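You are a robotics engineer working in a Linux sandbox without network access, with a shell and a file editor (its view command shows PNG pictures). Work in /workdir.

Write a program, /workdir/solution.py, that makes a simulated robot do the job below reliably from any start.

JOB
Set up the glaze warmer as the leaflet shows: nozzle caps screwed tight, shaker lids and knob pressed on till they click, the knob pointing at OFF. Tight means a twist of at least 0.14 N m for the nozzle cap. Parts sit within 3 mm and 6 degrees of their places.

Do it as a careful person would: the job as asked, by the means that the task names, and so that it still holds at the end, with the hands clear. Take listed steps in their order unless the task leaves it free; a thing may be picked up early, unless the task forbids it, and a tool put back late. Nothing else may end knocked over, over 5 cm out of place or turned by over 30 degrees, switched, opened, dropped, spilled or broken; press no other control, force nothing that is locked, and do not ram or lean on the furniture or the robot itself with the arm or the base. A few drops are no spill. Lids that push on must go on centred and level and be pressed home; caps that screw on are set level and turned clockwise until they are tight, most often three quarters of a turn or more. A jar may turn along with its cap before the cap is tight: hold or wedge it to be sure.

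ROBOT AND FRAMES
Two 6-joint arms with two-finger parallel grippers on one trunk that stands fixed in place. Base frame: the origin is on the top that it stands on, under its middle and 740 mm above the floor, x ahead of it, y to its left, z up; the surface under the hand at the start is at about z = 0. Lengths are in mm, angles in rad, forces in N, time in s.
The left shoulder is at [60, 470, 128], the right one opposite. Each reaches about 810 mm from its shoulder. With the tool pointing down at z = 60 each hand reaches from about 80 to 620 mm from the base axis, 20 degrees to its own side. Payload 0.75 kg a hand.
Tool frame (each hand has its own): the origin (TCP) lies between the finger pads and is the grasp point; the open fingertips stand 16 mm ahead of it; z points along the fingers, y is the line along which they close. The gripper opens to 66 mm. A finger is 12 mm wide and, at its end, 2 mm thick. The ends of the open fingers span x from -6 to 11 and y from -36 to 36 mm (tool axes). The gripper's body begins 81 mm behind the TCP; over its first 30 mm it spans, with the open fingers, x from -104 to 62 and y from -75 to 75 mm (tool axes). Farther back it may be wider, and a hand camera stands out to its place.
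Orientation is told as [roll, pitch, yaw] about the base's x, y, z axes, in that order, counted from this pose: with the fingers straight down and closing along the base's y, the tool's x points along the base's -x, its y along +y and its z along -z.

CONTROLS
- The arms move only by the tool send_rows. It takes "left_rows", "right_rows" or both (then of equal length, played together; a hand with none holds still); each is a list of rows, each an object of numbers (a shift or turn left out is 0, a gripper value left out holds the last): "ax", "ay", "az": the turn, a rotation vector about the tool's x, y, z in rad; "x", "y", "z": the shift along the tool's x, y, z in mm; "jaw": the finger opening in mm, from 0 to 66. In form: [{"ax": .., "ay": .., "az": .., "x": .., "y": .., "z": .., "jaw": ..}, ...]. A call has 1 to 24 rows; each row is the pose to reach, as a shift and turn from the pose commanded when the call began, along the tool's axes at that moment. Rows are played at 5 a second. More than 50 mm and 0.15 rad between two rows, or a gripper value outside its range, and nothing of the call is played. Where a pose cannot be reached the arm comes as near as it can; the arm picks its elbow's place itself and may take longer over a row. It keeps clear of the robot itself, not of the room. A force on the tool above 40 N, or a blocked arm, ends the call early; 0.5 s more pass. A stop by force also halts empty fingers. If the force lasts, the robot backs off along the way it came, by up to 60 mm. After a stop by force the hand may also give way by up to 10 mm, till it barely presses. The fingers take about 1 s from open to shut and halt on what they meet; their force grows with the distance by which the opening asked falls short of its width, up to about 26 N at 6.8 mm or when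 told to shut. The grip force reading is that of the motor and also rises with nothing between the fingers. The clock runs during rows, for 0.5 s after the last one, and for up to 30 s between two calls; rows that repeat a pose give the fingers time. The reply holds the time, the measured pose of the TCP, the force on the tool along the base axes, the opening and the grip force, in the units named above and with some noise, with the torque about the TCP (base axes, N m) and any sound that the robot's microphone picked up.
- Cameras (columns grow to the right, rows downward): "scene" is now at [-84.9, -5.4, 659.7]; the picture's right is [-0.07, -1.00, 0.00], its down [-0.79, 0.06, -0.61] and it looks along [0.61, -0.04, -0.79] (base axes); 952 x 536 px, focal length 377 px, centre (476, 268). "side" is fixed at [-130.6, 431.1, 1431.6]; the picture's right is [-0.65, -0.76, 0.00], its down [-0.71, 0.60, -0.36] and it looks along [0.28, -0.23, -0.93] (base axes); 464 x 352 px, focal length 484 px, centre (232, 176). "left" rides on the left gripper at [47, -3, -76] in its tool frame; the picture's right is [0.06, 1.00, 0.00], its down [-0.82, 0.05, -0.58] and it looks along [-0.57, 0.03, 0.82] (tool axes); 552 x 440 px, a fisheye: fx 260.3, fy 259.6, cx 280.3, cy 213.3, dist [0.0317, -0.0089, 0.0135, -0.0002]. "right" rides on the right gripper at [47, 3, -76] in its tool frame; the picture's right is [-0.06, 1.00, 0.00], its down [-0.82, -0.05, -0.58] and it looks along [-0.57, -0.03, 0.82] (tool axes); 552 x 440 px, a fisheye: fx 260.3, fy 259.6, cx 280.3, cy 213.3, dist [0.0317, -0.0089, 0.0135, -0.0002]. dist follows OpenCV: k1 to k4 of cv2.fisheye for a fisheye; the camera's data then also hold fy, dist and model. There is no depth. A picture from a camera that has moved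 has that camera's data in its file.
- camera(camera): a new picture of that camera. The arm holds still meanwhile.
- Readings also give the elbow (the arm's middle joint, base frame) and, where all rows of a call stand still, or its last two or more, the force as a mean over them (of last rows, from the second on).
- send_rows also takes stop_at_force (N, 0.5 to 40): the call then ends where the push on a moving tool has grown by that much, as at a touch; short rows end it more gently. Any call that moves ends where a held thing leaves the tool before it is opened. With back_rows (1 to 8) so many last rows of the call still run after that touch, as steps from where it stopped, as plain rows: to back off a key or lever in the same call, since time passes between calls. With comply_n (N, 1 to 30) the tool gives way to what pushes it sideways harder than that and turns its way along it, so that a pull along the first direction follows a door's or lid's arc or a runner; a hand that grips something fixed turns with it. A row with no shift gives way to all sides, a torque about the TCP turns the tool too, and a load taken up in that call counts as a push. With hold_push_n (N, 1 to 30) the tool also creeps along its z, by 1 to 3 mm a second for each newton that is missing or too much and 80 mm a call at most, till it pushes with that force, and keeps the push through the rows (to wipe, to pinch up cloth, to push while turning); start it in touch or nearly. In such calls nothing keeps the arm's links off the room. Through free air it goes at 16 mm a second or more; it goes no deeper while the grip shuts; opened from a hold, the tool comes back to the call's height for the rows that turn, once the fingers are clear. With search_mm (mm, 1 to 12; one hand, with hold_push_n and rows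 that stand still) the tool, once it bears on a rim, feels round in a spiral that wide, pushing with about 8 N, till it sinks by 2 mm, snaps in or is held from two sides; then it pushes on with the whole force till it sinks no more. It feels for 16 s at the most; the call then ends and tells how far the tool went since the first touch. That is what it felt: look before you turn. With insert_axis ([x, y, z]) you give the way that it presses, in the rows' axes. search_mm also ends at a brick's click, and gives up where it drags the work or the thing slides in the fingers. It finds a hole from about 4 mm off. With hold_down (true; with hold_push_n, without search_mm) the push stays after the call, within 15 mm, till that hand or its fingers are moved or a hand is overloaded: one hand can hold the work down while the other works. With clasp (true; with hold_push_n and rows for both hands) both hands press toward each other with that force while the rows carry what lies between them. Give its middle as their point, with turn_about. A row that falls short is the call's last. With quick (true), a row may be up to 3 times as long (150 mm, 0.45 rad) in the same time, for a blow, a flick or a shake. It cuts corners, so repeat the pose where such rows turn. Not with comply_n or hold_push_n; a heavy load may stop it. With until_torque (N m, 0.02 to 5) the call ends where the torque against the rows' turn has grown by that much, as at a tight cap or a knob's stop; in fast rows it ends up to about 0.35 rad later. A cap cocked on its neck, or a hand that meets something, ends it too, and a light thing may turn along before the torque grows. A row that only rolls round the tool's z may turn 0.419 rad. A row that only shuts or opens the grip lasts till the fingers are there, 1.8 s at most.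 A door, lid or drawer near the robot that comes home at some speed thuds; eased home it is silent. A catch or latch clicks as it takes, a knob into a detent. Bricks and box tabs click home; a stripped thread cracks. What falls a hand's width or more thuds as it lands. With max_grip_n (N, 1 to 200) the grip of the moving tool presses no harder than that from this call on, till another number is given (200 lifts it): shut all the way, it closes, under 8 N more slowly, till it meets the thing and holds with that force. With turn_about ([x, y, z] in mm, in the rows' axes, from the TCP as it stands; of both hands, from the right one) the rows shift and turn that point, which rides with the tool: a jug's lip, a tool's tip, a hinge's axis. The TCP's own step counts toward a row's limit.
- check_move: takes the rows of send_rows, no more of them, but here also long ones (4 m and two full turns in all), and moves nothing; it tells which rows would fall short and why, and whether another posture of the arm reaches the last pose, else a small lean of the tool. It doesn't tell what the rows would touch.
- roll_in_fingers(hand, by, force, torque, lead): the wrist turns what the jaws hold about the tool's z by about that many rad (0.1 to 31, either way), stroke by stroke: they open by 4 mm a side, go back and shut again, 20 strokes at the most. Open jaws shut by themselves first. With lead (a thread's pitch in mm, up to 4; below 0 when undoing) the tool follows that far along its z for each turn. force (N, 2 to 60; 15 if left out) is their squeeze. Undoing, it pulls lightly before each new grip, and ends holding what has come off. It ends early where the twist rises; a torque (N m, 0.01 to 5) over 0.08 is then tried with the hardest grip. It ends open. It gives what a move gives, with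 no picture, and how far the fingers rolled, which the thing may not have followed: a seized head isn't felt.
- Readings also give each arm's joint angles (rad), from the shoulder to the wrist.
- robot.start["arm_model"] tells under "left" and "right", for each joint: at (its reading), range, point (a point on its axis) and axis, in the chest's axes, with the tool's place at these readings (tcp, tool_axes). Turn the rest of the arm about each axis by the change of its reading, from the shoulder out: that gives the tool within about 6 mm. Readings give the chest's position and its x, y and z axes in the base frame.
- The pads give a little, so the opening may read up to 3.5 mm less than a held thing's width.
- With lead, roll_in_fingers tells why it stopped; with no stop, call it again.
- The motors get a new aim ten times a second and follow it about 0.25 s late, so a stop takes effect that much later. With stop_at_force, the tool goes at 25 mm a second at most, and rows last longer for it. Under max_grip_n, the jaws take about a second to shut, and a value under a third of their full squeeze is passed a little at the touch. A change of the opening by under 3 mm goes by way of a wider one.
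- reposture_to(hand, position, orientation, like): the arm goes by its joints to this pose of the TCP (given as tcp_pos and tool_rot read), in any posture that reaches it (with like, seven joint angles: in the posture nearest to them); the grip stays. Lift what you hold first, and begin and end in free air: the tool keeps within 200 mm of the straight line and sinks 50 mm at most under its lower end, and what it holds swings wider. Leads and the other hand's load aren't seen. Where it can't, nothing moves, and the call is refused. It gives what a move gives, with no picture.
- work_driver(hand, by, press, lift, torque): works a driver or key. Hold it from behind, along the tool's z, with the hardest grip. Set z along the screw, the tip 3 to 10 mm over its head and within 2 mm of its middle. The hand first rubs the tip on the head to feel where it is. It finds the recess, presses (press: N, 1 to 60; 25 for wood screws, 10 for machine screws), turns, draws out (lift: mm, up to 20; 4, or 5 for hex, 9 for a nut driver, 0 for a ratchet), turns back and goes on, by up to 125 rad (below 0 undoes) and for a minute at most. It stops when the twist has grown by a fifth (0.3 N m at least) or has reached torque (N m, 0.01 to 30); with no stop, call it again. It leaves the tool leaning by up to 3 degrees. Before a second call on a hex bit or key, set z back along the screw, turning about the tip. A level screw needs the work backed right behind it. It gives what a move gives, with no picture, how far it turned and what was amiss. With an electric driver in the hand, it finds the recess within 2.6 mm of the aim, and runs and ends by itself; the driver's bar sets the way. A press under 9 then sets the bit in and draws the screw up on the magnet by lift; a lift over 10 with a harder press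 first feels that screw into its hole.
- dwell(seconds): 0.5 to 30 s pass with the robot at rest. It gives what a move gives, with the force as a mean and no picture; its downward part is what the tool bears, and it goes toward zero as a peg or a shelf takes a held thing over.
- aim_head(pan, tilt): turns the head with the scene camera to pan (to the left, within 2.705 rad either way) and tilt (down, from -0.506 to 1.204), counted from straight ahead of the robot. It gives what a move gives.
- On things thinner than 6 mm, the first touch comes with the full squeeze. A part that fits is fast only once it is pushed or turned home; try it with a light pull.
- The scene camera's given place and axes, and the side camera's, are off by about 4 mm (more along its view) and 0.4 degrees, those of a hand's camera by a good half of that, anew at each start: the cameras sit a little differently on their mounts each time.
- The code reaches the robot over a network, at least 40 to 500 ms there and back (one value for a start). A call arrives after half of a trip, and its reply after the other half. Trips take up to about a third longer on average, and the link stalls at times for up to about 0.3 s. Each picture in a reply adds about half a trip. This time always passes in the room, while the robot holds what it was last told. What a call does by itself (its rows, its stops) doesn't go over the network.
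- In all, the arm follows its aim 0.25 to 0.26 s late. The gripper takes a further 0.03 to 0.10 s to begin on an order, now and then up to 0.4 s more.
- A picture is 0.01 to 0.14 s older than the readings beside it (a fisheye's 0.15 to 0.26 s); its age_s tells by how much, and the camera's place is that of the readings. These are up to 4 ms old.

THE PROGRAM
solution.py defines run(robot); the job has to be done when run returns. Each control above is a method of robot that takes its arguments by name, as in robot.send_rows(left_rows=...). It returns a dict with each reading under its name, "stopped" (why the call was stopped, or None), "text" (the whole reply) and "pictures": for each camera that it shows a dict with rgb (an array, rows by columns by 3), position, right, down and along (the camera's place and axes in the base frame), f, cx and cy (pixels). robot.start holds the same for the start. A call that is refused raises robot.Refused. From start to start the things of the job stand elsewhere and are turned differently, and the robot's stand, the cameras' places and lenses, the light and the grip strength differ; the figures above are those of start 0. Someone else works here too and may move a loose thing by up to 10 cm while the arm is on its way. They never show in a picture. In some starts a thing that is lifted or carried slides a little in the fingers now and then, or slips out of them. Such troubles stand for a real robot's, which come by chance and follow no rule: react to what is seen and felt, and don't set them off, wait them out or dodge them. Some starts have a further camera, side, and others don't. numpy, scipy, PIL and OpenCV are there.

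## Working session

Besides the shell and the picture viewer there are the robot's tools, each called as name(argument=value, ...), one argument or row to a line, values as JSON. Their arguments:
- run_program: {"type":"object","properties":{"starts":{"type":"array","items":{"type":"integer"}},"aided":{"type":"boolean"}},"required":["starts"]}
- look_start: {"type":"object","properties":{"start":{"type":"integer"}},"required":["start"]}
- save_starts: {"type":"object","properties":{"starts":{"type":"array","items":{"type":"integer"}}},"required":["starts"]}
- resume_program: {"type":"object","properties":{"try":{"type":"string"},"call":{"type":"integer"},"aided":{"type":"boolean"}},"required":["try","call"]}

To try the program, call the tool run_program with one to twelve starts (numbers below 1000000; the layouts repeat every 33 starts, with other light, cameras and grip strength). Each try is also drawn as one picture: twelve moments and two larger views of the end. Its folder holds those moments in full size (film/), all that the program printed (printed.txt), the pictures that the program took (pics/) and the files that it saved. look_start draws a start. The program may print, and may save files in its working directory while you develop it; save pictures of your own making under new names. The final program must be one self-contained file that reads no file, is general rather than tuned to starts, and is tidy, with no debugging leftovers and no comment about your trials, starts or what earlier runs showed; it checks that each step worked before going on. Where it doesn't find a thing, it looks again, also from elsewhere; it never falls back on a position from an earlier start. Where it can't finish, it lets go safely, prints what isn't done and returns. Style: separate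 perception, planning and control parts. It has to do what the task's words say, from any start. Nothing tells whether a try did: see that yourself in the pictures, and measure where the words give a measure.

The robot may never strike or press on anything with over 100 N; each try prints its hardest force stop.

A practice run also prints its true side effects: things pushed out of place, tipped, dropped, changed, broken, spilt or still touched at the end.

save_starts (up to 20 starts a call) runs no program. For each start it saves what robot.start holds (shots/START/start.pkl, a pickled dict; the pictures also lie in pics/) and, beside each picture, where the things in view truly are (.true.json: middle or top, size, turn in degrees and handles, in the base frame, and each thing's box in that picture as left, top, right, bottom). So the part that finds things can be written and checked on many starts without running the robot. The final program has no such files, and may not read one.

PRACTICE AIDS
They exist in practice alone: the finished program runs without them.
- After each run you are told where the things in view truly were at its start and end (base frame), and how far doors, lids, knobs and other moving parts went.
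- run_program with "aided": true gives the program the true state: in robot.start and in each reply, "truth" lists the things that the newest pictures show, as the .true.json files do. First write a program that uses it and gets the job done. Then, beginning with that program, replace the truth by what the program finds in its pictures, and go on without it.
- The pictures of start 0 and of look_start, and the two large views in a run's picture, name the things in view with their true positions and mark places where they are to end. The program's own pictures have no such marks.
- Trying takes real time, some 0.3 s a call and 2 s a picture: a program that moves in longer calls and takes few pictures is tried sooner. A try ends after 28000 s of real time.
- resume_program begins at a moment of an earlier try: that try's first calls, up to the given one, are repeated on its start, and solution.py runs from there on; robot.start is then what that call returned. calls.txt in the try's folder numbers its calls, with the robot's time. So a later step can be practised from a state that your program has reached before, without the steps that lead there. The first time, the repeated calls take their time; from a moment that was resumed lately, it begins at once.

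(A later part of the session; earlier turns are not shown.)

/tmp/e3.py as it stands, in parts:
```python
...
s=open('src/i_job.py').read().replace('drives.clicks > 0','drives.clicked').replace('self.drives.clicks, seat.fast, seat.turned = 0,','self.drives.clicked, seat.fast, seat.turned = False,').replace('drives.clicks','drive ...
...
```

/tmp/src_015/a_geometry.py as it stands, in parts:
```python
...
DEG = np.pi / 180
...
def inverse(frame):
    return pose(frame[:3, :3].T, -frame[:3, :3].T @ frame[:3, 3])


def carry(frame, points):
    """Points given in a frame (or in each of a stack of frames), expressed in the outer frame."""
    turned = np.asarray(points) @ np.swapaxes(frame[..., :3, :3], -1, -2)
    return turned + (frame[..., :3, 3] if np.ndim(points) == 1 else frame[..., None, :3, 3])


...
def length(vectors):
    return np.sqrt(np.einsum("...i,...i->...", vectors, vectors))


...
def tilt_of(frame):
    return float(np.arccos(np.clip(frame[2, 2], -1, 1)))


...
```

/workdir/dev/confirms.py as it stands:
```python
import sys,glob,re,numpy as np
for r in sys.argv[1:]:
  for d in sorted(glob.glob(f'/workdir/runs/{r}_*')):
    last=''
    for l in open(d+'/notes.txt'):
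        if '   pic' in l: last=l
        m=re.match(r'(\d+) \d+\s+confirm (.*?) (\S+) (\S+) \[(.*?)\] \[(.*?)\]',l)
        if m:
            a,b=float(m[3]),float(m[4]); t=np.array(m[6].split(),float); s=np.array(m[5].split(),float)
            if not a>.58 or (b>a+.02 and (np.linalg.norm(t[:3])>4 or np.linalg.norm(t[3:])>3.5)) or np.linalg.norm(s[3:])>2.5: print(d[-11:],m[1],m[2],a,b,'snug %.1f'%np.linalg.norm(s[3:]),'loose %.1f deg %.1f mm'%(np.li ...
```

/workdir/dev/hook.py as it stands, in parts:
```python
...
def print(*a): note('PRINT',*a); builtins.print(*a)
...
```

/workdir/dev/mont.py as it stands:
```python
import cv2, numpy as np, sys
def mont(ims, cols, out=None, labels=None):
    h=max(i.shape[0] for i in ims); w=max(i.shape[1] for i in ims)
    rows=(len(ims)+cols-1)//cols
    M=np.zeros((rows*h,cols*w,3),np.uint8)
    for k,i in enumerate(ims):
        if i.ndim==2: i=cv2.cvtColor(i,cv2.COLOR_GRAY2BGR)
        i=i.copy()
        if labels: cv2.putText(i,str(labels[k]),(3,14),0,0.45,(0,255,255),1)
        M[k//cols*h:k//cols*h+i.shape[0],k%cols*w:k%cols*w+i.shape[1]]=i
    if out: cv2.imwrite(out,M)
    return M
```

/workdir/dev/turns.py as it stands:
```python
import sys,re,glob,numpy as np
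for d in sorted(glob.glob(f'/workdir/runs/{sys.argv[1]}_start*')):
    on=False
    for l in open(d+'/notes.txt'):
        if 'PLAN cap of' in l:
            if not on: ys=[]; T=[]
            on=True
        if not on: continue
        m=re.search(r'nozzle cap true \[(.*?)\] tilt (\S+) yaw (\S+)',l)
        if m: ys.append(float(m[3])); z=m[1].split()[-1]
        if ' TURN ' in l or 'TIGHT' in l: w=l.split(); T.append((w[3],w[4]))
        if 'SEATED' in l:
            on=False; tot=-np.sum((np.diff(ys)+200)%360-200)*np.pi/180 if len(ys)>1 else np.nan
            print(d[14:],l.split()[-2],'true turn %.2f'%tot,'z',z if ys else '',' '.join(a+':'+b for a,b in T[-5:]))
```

```bash
cd /workdir; export OMP_NUM_THREADS=1; cat > dev/drift.py <<'E'
import sys; sys.path.insert(0,'/workdir/dev')
from lib import *
np.set_printoptions(precision=1,suppress=True,linewidth=250,floatmode='fixed')
nom={1:(42.1,0,86,0),2:(42.1,74.8,38,118),3:(42.1,15,38,118),4:(42.1,-44.9,38,118),9:(42.1,-88.7,48,77)}
for r in sys.argv[1:]:
  for d in sorted(glob.glob(f'/workdir/runs/{r}_*')):
    try: log,snaps=pickle.load(open(d+'/log.pkl','rb'))
    except Exception: continue
    o=''
    for k,(x,y,z,h) in nom.items():
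        P=[inverse(s['warmer'])@s['parts'][k][0] for s in snaps if s['parts'][k][2]]
        if not P: continue
        e=np.array([np.r_[carry(p,h*Z)-(x,y,z+h),tilt_of(p)/DEG] for p in P]); o+=' | xy %.1f z %.1f..%.1f t %.1f'%(length(e[:,:2]).max(),e[:,2].min(),e[:,2].max(),e[:,3].max())
    print(d[-11:],o)
E
python3 dev/drift.py 014 015; python3 dev/confirms.py 015 | cut -c1-150; python3 dev/turns.py 015
```

```text
014_start66  | xy 2.1 z -0.9..1.9 t 1.3 | xy 2.0 z 0.2..1.6 t 0.8 | xy 2.8 z -0.3..1.0 t 0.8 | xy 5.4 z 0.2..3.5 t 4.7 | xy 2.9 z -0.3..1.5 t 2.3
014_start67  | xy 2.9 z -0.8..4.1 t 3.2 | xy 2.7 z -0.1..1.1 t 1.1 | xy 2.6 z 0.0..1.0 t 0.9 | xy 2.5 z -0.0..2.7 t 1.8 | xy 2.0 z -2.0..2.2 t 2.1
014_start70  | xy 2.0 z -0.6..1.8 t 1.0 | xy 1.9 z -0.2..0.7 t 0.9 | xy 2.7 z -0.1..0.9 t 0.6 | xy 2.6 z -0.5..0.9 t 1.2 | xy 2.5 z -2.1..0.7 t 1.7
014_start72  | xy 1.9 z -0.1..3.8 t 2.7 | xy 6.3 z -0.0..1.4 t 1.6 | xy 2.6 z -0.3..2.7 t 1.3 | xy 3.2 z -0.7..1.3 t 1.0 | xy 2.5 z -0.4..0.4 t 0.9
014_start73  | xy 2.9 z -1.0..2.6 t 2.1 | xy 3.3 z -0.6..1.0 t 1.0 | xy 2.9 z -0.4..1.5 t 1.1 | xy 2.5 z -0.4..1.2 t 1.4 | xy 1.8 z -0.5..1.0 t 1.4
014_start74  | xy 4.1 z -0.9..3.4 t 2.9 | xy 2.5 z -0.2..1.0 t 1.1 | xy 2.8 z -0.2..1.9 t 1.1 | xy 3.5 z -0.2..1.2 t 1.2 | xy 1.4 z -1.3..1.0 t 1.6
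014_start76  | xy 2.5 z -0.8..2.0 t 1.6 | xy 3.5 z -0.0..1.1 t 1.1 | xy 2.3 z -0.2..1.2 t 0.9 | xy 2.7 z -0.3..1.1 t 0.6
014_start77  | xy 3.5 z -2.3..2.3 t 1.6 | xy 3.3 z -0.7..0.7 t 1.8 | xy 2.4 z -0.4..0.7 t 1.6 | xy 1.7 z 0.1..1.2 t 0.8 | xy 2.2 z -4.4..-0.3 t 1.3
014_start84  | xy 3.1 z -1.7..1.7 t 1.4 | xy 3.3 z -0.7..1.3 t 0.9 | xy 3.0 z -0.3..1.0 t 0.9 | xy 2.1 z -0.0..1.0 t 1.7 | xy 2.2 z -1.3..0.5 t 1.6
014_start93  | xy 2.6 z -0.3..1.8 t 2.2 | xy 2.8 z -0.5..1.1 t 0.9 | xy 2.9 z -1.0..0.5 t 0.9 | xy 2.4 z -0.4..0.7 t 0.8 | xy 2.7 z -0.8..1.3 t 1.1
014_start94  | xy 2.0 z 0.2..5.3 t 2.7 | xy 1.4 z 0.6..1.5 t 0.6 | xy 2.2 z 0.5..3.4 t 0.9 | xy 1.9 z 0.0..3.3 t 0.7 | xy 2.4 z -0.2..0.8 t 1.2
014_start97  | xy 2.5 z -0.2..2.1 t 1.6 | xy 2.4 z -0.2..1.1 t 1.3 | xy 2.0 z -0.4..1.1 t 1.0 | xy 2.0 z -0.3..1.0 t 0.7 | xy 3.4 z -0.1..0.6 t 0.8
015_start12  | xy 3.2 z -0.7..3.6 t 4.2 | xy 2.6 z -0.1..1.1 t 2.2 | xy 2.6 z -0.1..1.5 t 1.3 | xy 2.0 z 0.3..1.5 t 0.9 | xy 1.5 z -1.5..0.1 t 2.4
015_start13  | xy 3.0 z 0.2..4.8 t 3.1 | xy 2.0 z 0.3..1.8 t 1.5 | xy 1.9 z 0.3..3.8 t 1.2 | xy 2.9 z 0.4..3.1 t 2.0 | xy 1.8 z -1.5..2.5 t 0.9
015_start19 
015_start20  | xy 3.6 z -1.0..3.8 t 2.6 | xy 2.4 z -0.5..1.0 t 1.8 | xy 2.0 z -0.1..1.3 t 1.5 | xy 2.0 z -0.6..1.6 t 1.1 | xy 3.0 z -2.2..0.2 t 2.0
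015_start21  | xy 1.8 z -1.4..1.5 t 2.8 | xy 3.1 z -0.9..1.0 t 1.8 | xy 2.3 z -1.0..0.8 t 1.5 | xy 1.1 z -0.2..0.8 t 0.8 | xy 1.8 z -1.8..0.7 t 1.6
015_start22  | xy 2.7 z -0.4..6.2 t 3.0 | xy 2.1 z -0.4..1.4 t 0.8 | xy 2.1 z 0.2..4.0 t 1.8 | xy 2.3 z -0.1..1.7 t 1.2 | xy 2.2 z -1.7..0.8 t 1.5
015_start24  | xy 2.2 z -1.0..1.5 t 1.0 | xy 3.1 z -0.2..1.4 t 1.9 | xy 2.3 z -0.2..1.7 t 1.6 | xy 2.5 z 0.1..1.4 t 1.3 | xy 2.2 z -1.4..1.8 t 1.9
015_start25  | xy 1.8 z -1.0..1.3 t 1.3 | xy 2.5 z -0.5..0.8 t 2.1 | xy 2.2 z -0.4..1.0 t 1.6 | xy 2.6 z -0.0..1.0 t 0.9 | xy 2.5 z -1.0..0.7 t 1.5
015_start30  | xy 5.1 z -0.4..6.2 t 3.6 | xy 3.6 z 0.0..1.2 t 2.5 | xy 3.9 z -0.1..3.6 t 1.4 | xy 4.0 z -0.1..3.5 t 1.5 | xy 3.3 z -0.4..1.4 t 2.5
015_start32  | xy 3.6 z -0.2..4.5 t 1.5 | xy 2.0 z -0.0..1.1 t 1.5 | xy 2.3 z -0.4..1.4 t 1.6 | xy 3.0 z -0.3..1.1 t 1.5 | xy 7.2 z 0.0..6.0 t 1.6
015_start40  | xy 3.5 z -0.1..5.6 t 3.0 | xy 2.7 z -0.3..1.1 t 1.4 | xy 2.6 z -0.2..4.3 t 1.1 | xy 2.6 z -0.1..2.9 t 1.0 | xy 2.3 z -1.9..0.9 t 2.1
015_start43  | xy 3.1 z -1.0..1.8 t 1.6 | xy 2.4 z 0.2..1.2 t 2.2 | xy 2.6 z -0.2..1.8 t 1.5 | xy 3.1 z 0.3..1.3 t 2.4 | xy 2.8 z -1.4..0.6 t 2.9
015_start12 710 thermometer 0.76 0.86 snug 0.8 loose 4.3 deg 6.1 mm true [ 42.0 -90.0  87.0] tilt 0 yaw
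015_start13 760 thermometer 0.82 0.93 snug 1.9 loose 5.4 deg 7.3 mm true [ 42.0 -88.0  87.0] tilt 0 yaw
015_start13 771 shaker lid 0.58 0.61 snug 0.3 loose 1.5 deg 0.8 mm true [-53.0  38.0 104.0] tilt 0 yaw
015_start22 190 strawberry bottle 0.78 0.87 snug 1.7 loose 0.3 deg 4.3 mm true [41.0 15.0 97.0] tilt 0 yaw
015_start22 232 pandan bottle 0.81 0.87 snug 1.9 loose 2.2 deg 4.6 mm true [ 41.0 -43.0  97.0] tilt 0 yaw
015_start22 348 chocolate bottle 0.86 0.93 snug 0.2 loose 2.8 deg 4.1 mm true [44.0 76.0 97.0] tilt 0 yaw
015_start24 821 thermometer 0.8 0.88 snug 0.8 loose 7.1 deg 9.1 mm true [ 41.0 -89.0  87.0] tilt 0 yaw
015_start30 146 strawberry bottle 0.79 0.87 snug 1.3 loose 0.1 deg 4.4 mm true [45.0 17.0 97.0] tilt 0 yaw
015_start30 171 pandan bottle 0.8 0.87 snug 1.6 loose 0.4 deg 4.5 mm true [ 45.0 -43.0  97.0] tilt 0 yaw
015_start32 706 thermometer 0.4 0.86 snug 0.0 loose 12.2 deg 3.8 mm true [ 42.0 -91.0  89.0] tilt 21 yaw
015_start32 728 thermometer 0.77 0.94 snug 1.7 loose 3.0 deg 5.7 mm true [ 40.0 -91.0  87.0] tilt 0 yaw
015_start32 730 thermometer 0.74 0.9 snug 2.0 loose 6.4 deg 9.4 mm true [ 40.0 -91.0  87.0] tilt 0 yaw
015_start32 742 thermometer 0.67 0.94 snug 1.7 loose 2.4 deg 5.8 mm true [ 40.0 -90.0  87.0] tilt 0 yaw
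015_start32 744 thermometer 0.65 0.92 snug 0.9 loose 1.4 deg 7.4 mm true [ 40.0 -90.0  87.0] tilt 0 yaw
015_start32 756 thermometer 0.75 0.9 snug 1.7 loose 6.9 deg 9.1 mm true [ 40.0 -90.0  87.0] tilt 0 yaw
015_start32 758 thermometer 0.76 0.9 snug 1.6 loose 7.3 deg 9.4 mm true [ 40.0 -90.0  87.0] tilt 0 yaw
015_start40 227 strawberry bottle 0.79 0.87 snug 1.8 loose 0.8 deg 4.6 mm true [43.0 16.0 97.0] tilt 0 yaw
015_start43 624 thermometer 0.84 0.87 snug 0.4 loose 6.3 deg 7.3 mm true [ 42.0 -89.0  87.0] tilt 0 yaw
015_start12 chocolate true turn 12.50 z 165.0 12.37:0.19 12.53:0.19 12.68:0.29 12.81:0.42 12.81:0.42
015_start12 strawberry true turn 12.57 z 165.0 12.54:0.11 12.69:0.24 12.77:0.27 12.90:0.32 12.90:0.32
015_start12 pandan true turn 12.50 z 165.0 12.43:0.20 12.59:0.30 12.73:0.26 12.88:0.42 12.88:0.42
015_start13 chocolate true turn 12.57 z 165.0 12.63:0.23 12.71:0.26 12.85:0.26 12.99:0.29 12.99:0.29
015_start13 strawberry true turn 12.48 z 165.0 12.20:0.10 12.36:0.19 12.51:0.27 12.65:0.28 12.65:0.28
015_start13 pandan true turn 12.44 z 166.0 12.19:0.08 12.35:0.17 12.49:0.26 12.63:0.32 12.63:0.32
015_start20 chocolate true turn 12.44 z 165.0 12.50:0.26 12.64:0.17 12.81:0.22 12.95:0.37 12.95:0.37
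015_start20 strawberry true turn 12.50 z 165.0 12.35:0.19 12.52:0.09 12.66:0.29 12.79:0.35 12.79:0.35
015_start20 pandan true turn 12.58 z 165.0 12.51:0.24 12.66:0.29 12.81:0.11 12.94:0.53 12.94:0.53
015_start21 chocolate true turn 12.62 z 165.0 12.65:0.11 12.79:0.24 12.94:0.35 13.08:0.36 13.08:0.36
015_start21 strawberry true turn 12.48 z 165.0 12.39:0.21 12.54:0.25 12.70:0.31 12.84:0.32 12.84:0.32
015_start21 pandan true turn 12.46 z 166.0 12.54:0.28 12.68:0.15 12.83:0.26 12.98:0.51 12.98:0.51
015_start22 chocolate true turn 12.58 z 165.0 12.15:0.07 12.46:0.23 12.61:0.32 12.75:0.37 12.75:0.37
015_start22 strawberry true turn 12.48 z 165.0 12.51:0.31 12.65:0.25 12.82:0.16 12.96:0.39 12.96:0.39
015_start22 pandan true turn 12.51 z 165.0 12.37:0.21 12.53:0.21 12.68:0.31 12.82:0.42 12.82:0.42
015_start24 chocolate true turn 12.48 z 165.0 12.37:0.13 12.52:0.19 12.68:0.30 12.81:0.30 12.81:0.30
015_start24 strawberry true turn 12.48 z 165.0 12.51:0.23 12.67:0.11 12.82:0.29 12.96:0.28 12.96:0.28
015_start24 pandan true turn 12.53 z 166.0 12.55:0.15 12.71:0.23 12.78:0.29 12.92:0.36 12.92:0.36
015_start25 chocolate true turn 12.58 z 165.0 12.67:0.24 12.75:0.26 12.89:0.29 13.02:0.31 13.02:0.31
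015_start25 strawberry true turn 12.50 z 165.0 12.55:0.23 12.72:0.06 12.86:0.27 13.00:0.36 13.00:0.36
015_start25 pandan true turn 12.58 z 165.0 12.34:0.16 12.50:0.25 12.65:0.32 12.78:0.34 12.78:0.34
015_start30 chocolate true turn 12.46 z 165.0 12.51:0.28 12.66:0.06 12.81:0.24 12.95:0.39 12.95:0.39
015_start30 strawberry true turn 12.51 z 165.0 12.37:0.16 12.52:0.21 12.67:0.27 12.82:0.33 12.82:0.33
015_start30 pandan true turn 12.50 z 165.0 12.25:0.11 12.40:0.20 12.56:0.30 12.70:0.36 12.70:0.36
015_start32 chocolate true turn 12.51 z 165.0 12.56:0.34 12.72:0.04 12.86:0.25 13.01:0.40 13.01:0.40
015_start32 strawberry true turn 12.53 z 166.0 12.66:0.08 12.73:0.22 12.87:0.30 13.00:0.37 13.00:0.37
015_start32 pandan true turn 12.58 z 166.0 12.66:0.30 12.80:0.24 12.97:0.11 13.10:0.32 13.10:0.32
015_start40 chocolate true turn 12.60 z 165.0 12.50:0.24 12.66:0.31 12.81:0.19 12.95:0.32 12.95:0.32
015_start40 strawberry true turn 12.50 z 165.0 12.46:0.15 12.61:0.33 12.75:0.20 12.91:0.27 12.91:0.27
015_start40 pandan true turn 12.53 z 166.0 12.67:0.30 12.80:0.24 12.97:0.12 13.11:0.47 13.11:0.47
015_start43 chocolate true turn 12.53 z 165.0 12.10:0.05 12.41:0.22 12.56:0.28 12.68:0.48 12.68:0.48
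015_start43 strawberry true turn 12.48 z 165.0 12.36:0.20 12.52:0.30 12.67:0.22 12.81:0.29 12.81:0.29
015_start43 pandan true turn 12.46 z 165.0 12.20:0.12 12.35:0.17 12.50:0.29 12.64:0.30 12.64:0.30
```

```bash
cd /workdir; show(){ n=$(grep -n "$2" runs/015_start$1/notes.txt | head -1 | cut -d: -f1); echo "=== $1 $2"; sed -n "$((n-$3)),$((n+$4))p" runs/015_start$1/notes.txt | grep -v -E "$5" | cut -c1-175; }; show 24 "PRINT the well plate has slid" 22 32 "look|route"; show 24 "PRINT the shaker lid has slid" 16 22 "look|route| mv |steer"; show 32 "PRINT the shaker lid has slid" 16 22 "look|route| mv |steer"
```

```text
=== 24 PRINT the well plate has slid
71 146   mv l 7 dq [  20.2 -135.4  242.1  -50.4 -236.5  -22.0] miss [ 3.5  8.6 -1.4 -7.7 -1.4 -2.0] lead [  0.2 -12.2  -0.6   1.2  -1.7   3.4] +++--+ free F4
72 146    load 0.86 [-0.1 -1.6  0.1 -0.9  0.2 -1.1] 0.86 [-0.2 -1.7  0.1 -0.9  0.2 -1.1]
72 146    pic 24 well plate true [ 41.0  -3.0 116.0] tilt 7 yaw -92.0 est-true [-0.3  0.7  2.6] tilt 7.6
72 146   steer [-0.5  0.2  0.4 -0.5  0.4  3.5]
73 149   mv l 5 dq [-2.2 -9.2  6.1  7.7 -1.8  5.1] miss [ 0.6  0.7 -5.2 -5.1 -2.2  2.6] lead [  1.2 -11.7   3.5   2.0   0.8   0.6] +++--+ free F6
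73 149   steer [ 0.2  0.5 -0.1 -1.7  0.9 -1.5]
74 150   mv l 4 dq [-0.6 -0.7  5.2  5.1  2.2 -2.6] miss [-2.0 -0.3  1.1  0.8  0.3  2.0] lead [  3.5 -10.0  -2.0  -1.9   0.2  -0.2] +++--+ free F19
74 150   steer [-0.0 -0.1 -0.2 -0.8 -0.8  0.2]
75 152   mv l 5 dq [ 2.0  0.3 -1.1 -0.8 -0.3 -2.0] miss [ 0.3 -0.8  4.5 -0.4  4.1 -4.4] lead [ 2.1 -9.6 -5.6 -1.0 -4.0  5.3] +++--+ free F8
75 152   steer [-0.4 -0.2  0.3  1.3 -1.6  1.4]
76 153   mv l 5 dq [-0.3  0.8 -4.5  0.4 -4.1  4.4] miss [ -3.7 -10.7  12.6  -1.1  -6.4  -3.8] lead [  5.9  -0.0 -14.2  -0.1   5.1   6.2] +++--+ free F7
76 153   steer [ 0.2  0.2  0.0 -1.1 -2.3 -2.0]
77 155   mv l 4 dq [  3.7  10.7 -12.6   1.1   6.4   3.8] miss [-1.6 -6.5 14.8  6.5 -4.6 -1.9] lead [  4.7  -1.7 -17.9  -7.3   4.1   5.8] +++--+ free F8
77 155   steer [ 0.0 -0.4  0.0  1.7 -1.6  1.0]
78 156   mv l 5 dq [  1.6   6.5 -14.8  -6.5   4.6   1.9] miss [-0.3 -4.3 -1.1  3.0  3.2 -0.7] lead [ 4.1 -3.4 -3.8 -5.5 -3.9  5.4] +++--+ free F8
78 156   aimed [ 0.2 -0.1  0.0  0.6 -0.0 -2.8]
79 160   mv l 15 dq [ -30.7  106.1 -108.0   67.3  117.4   -5.8] miss [  2.4 -14.0   3.5  -0.4  -6.2   3.4] lead [  1.5   7.5 -23.3  -3.3  12.5   1.7] ++--++ touch F17
80 160    load 0.59 [-0.2 -4.6  0.3 -0.4  0.4 -0.9] 0.82 [ -0.9 -11.8   0.0  -3.2   0.5  -1.6]
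80 160    pic 25 well plate true [ 41.0   0.0 103.0] tilt 10 yaw -90.0 est-true [-0.2  0.8  0.4] tilt 10.7
80 160 PRINT in mount <run_path>.Setback: the well plate has slid in the fingers
80 160 PRINT the well plate has slid in the fingers
80 160 PLAN well plate left [490.0 480.0   0.0] cost 0.9 lean 1 12 [362.4 -21.4 103.4]
81 172   mv l 21 dq [ -883.8  -160.8   541.5  -254.5  -342.3 -2389.7] miss [-0.6  4.5 -8.3  2.9  1.8  1.3] lead [ 4.4 -9.5  3.4 -6.6 -3.8  3.7] 0++--+ free F6
82 172    load 0.91 [-0.5 -0.1 -0.0 -0.0  0.3  0.5] 0.91 [-0.5 -0.2  0.0  0.0  0.4  0.5]
82 172    pic 26 well plate true [173.0 501.0  35.0] tilt 0 yaw 180.0 est-true [ 0.2 -1.2  1.6] tilt 0.9
82 172   steer [  0.4   0.8  -0.2  -3.6   2.0 -16.6]
83 174   mv l 5 dq [ -0.6  22.1  25.0  -9.2 -31.9   5.4] miss [  0.9  -7.2  14.6  -6.1 -12.4   4.5] lead [  3.0  -1.1 -15.1  -0.2   9.7  -0.6] +++--+ free F7
84 175   mv l 2 dq [  0.1   6.9   5.0  -1.1 -11.7   2.8] miss [ 0.0  0.1  0.5 -1.3  1.3  0.2] lead [ 2.9 -5.0 -4.0 -2.7 -2.0  1.4] 0++0-0 touch F7
85 176   mv l 2 dq [  0.0   7.0   4.3   0.2 -12.9   2.7] miss [ 0.4 -6.9 -0.2 -2.0  2.0  3.0] lead [ 2.5  1.9 -3.3 -0.8 -2.6 -1.4] 0++0-0 touch F10
87 179   mv l 5 dq [ 23.2 -68.1 -76.4  12.9 145.5  -9.9] miss [ 0.1  1.3 -1.7  0.5 -0.6 -0.9] lead [  3.1 -45.0 -17.0   1.0   7.9  -5.2] +--++- free F8
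88 179    reversed well plate 0.92 0.50
88 179    pic 27 well plate true [169.0 503.0  11.0] tilt 0 yaw 179.0 est-true [0.7 0.5 0.0] tilt 0.1
88 179 PLAN well plate left final cost 4.3 lean 0 0 [490.0 481.7  11.0]
89 181   mv l 6 dq [-112.6  -41.7    1.1  213.7   -7.4 -175.9] miss [ 0.5  1.4 -1.4 -3.1 -2.6 -2.5] lead [ -4.5 -45.3  -2.0   4.1   2.1  -2.7] --0+-- free F16
90 181    reversed well plate 0.88 0.53
90 181    pic 28 well plate true [169.0 503.0  11.0] tilt 0 yaw 179.0 est-true [0.6 0.2 0.0] tilt 0.1
91 184   mv l 6 dq [  -4.9   76.4   96.3   10.9 -172.2   -6.3] miss [ 2.5 -0.5 -4.8 -4.4  5.0  1.3] lead [-7.0 -4.8  1.7  7.7 -2.3 -4.7] -+++-- free F7
92 184    reversed well plate 0.87 0.60
92 184    pic 29 well plate true [169.0 503.0  11.0] tilt 0 yaw 179.0 est-true [ 0.6 -0.1  0.1] tilt 0.1
92 184   steer [-0.1  0.1  0.4 -0.3  0.6 -2.2]
93 185   mv l 4 dq [-2.0  3.1  2.8  2.2 -4.7  3.5] miss [ 1.8 -6.2  8.9 -1.1 -3.3  3.4] lead [ 0.3  1.6 -8.4  0.6  3.4 -7.8] +++--- free F7
93 185   steer [-0.1  0.0 -0.1  1.6  0.7 -0.5]
94 187   mv l 4 dq [-1.8  6.2 -8.9  1.1  3.3 -3.4] miss [ 1.6  8.6 -9.0 -0.0  9.0  1.9] lead [ -0.9 -10.3   6.9   0.5  -7.7  -7.9] +++--- free F5
94 187   steer [ 0.0 -0.5 -0.0 -0.2  0.8  1.7]
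95 188  gap 4.7 5.0 0.0
96 193   mv l 19 dq [ 979.1  188.6 -844.9   14.7  647.8 2569.2] miss [-5.0 -0.1 -8.3  5.1 10.2 -4.4] lead [ 4.8 -6.7 -7.7  1.1 -3.2  4.6] ++-+++ free F2
=== 24 PRINT the shaker lid has slid
716 1257    pic 192 shaker lid true [-53.0  36.0 118.0] tilt 3 yaw -125.0 est-true [ 0.4 -1.1  1.0] tilt 0.3
720 1263   aimed [-0.0 -0.1 -0.1  0.3 -0.0  2.2]
722 1264    load 0.62 [ 0.7 -7.6 -0.4 -0.5 -0.1 -2.1] 0.80 [  0.8 -11.8  -0.0  -2.1  -0.2  -1.3]
722 1264    pic 193 shaker lid true [-54.0  37.0 108.0] tilt 4 yaw -124.0 est-true [-0.3  0.1  0.4] tilt 4.6
722 1264 PRINT in mount <run_path>.Setback: the shaker lid has slid in the fingers
722 1264 PRINT the shaker lid has slid in the fingers
722 1264 PLAN shaker lid right final cost 1.1 lean 7 12 [267.2  14.7 108.4]
724 1270    load 0.81 [-0.6  1.1  1.0  0.5  0.2 -0.4] 0.81 [-0.2  1.4  1.2  0.6  0.0 -0.4]
724 1270    pic 194 shaker lid true [-53.0  38.0 137.0] tilt 1 yaw -44.0 est-true [ 0.3 -0.1  0.3] tilt 1.9
726 1272    load 0.82 [-0.2  0.5  0.4  0.1  0.0  0.1] 0.82 [-0.2  0.8  0.3  0.3  0.1 -0.1]
726 1272    pic 195 shaker lid true [-52.0  37.0 118.0] tilt 1 yaw -43.0 est-true [ 0.0 -0.3 -0.1] tilt 0.9
729 1277   aimed [ 0.1  0.1  0.1  0.3  0.1 -0.3]
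731 1279    load 0.85 [-0.7  0.4  0.7  0.2  0.2 -0.1] 0.85 [-0.9  0.3  1.2  0.2  0.2 -0.1]
=== 32 PRINT the shaker lid has slid
665 1170    load 0.68 [  0.8 -10.6  -0.6  -0.2  -0.2  -2.5] 0.74 [  1.0 -12.8  -1.5  -0.7  -0.2  -2.6]
665 1170    pic 184 shaker lid true [-55.0 -22.0 116.0] tilt 3 yaw 136.0 est-true [ 0.4 -0.2  1.3] tilt 1.7
667 1174   aimed [-0.2  0.1  0.0  0.3 -0.2  0.3]
669 1176    load 0.64 [ -0.2 -11.0   0.1  -0.3  -0.0  -2.3] 0.80 [ -0.4 -14.7  -0.3  -1.4   0.1  -2.2]
669 1176    pic 185 shaker lid true [-53.0 -23.0 107.0] tilt 5 yaw 137.0 est-true [-0.0  0.6 -0.0] tilt 4.5
669 1176 PRINT in mount <run_path>.Setback: the shaker lid has slid in the fingers
669 1176 PRINT the shaker lid has slid in the fingers
669 1176 PLAN shaker lid right final cost 1.3 lean 10 15 [271.0   7.8 107.0]
671 1182    load 0.77 [ 1.0  0.2 -0.2  0.1 -0.2  0.0] 0.78 [ 1.4  0.3 -0.2  0.1 -0.3  0.1]
671 1182    pic 186 shaker lid true [-52.0 -24.0 133.0] tilt 1 yaw -128.0 est-true [-0.5  0.6  0.2] tilt 1.3
673 1184    load 0.81 [ 1.0  0.3 -0.3  0.1 -0.2  0.1] 0.81 [ 1.1  0.5 -0.4  0.2 -0.2  0.0]
673 1184    pic 187 shaker lid true [-53.0 -23.0 120.0] tilt 1 yaw -128.0 est-true [-0.6  0.2  0.8] tilt 0.1
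```

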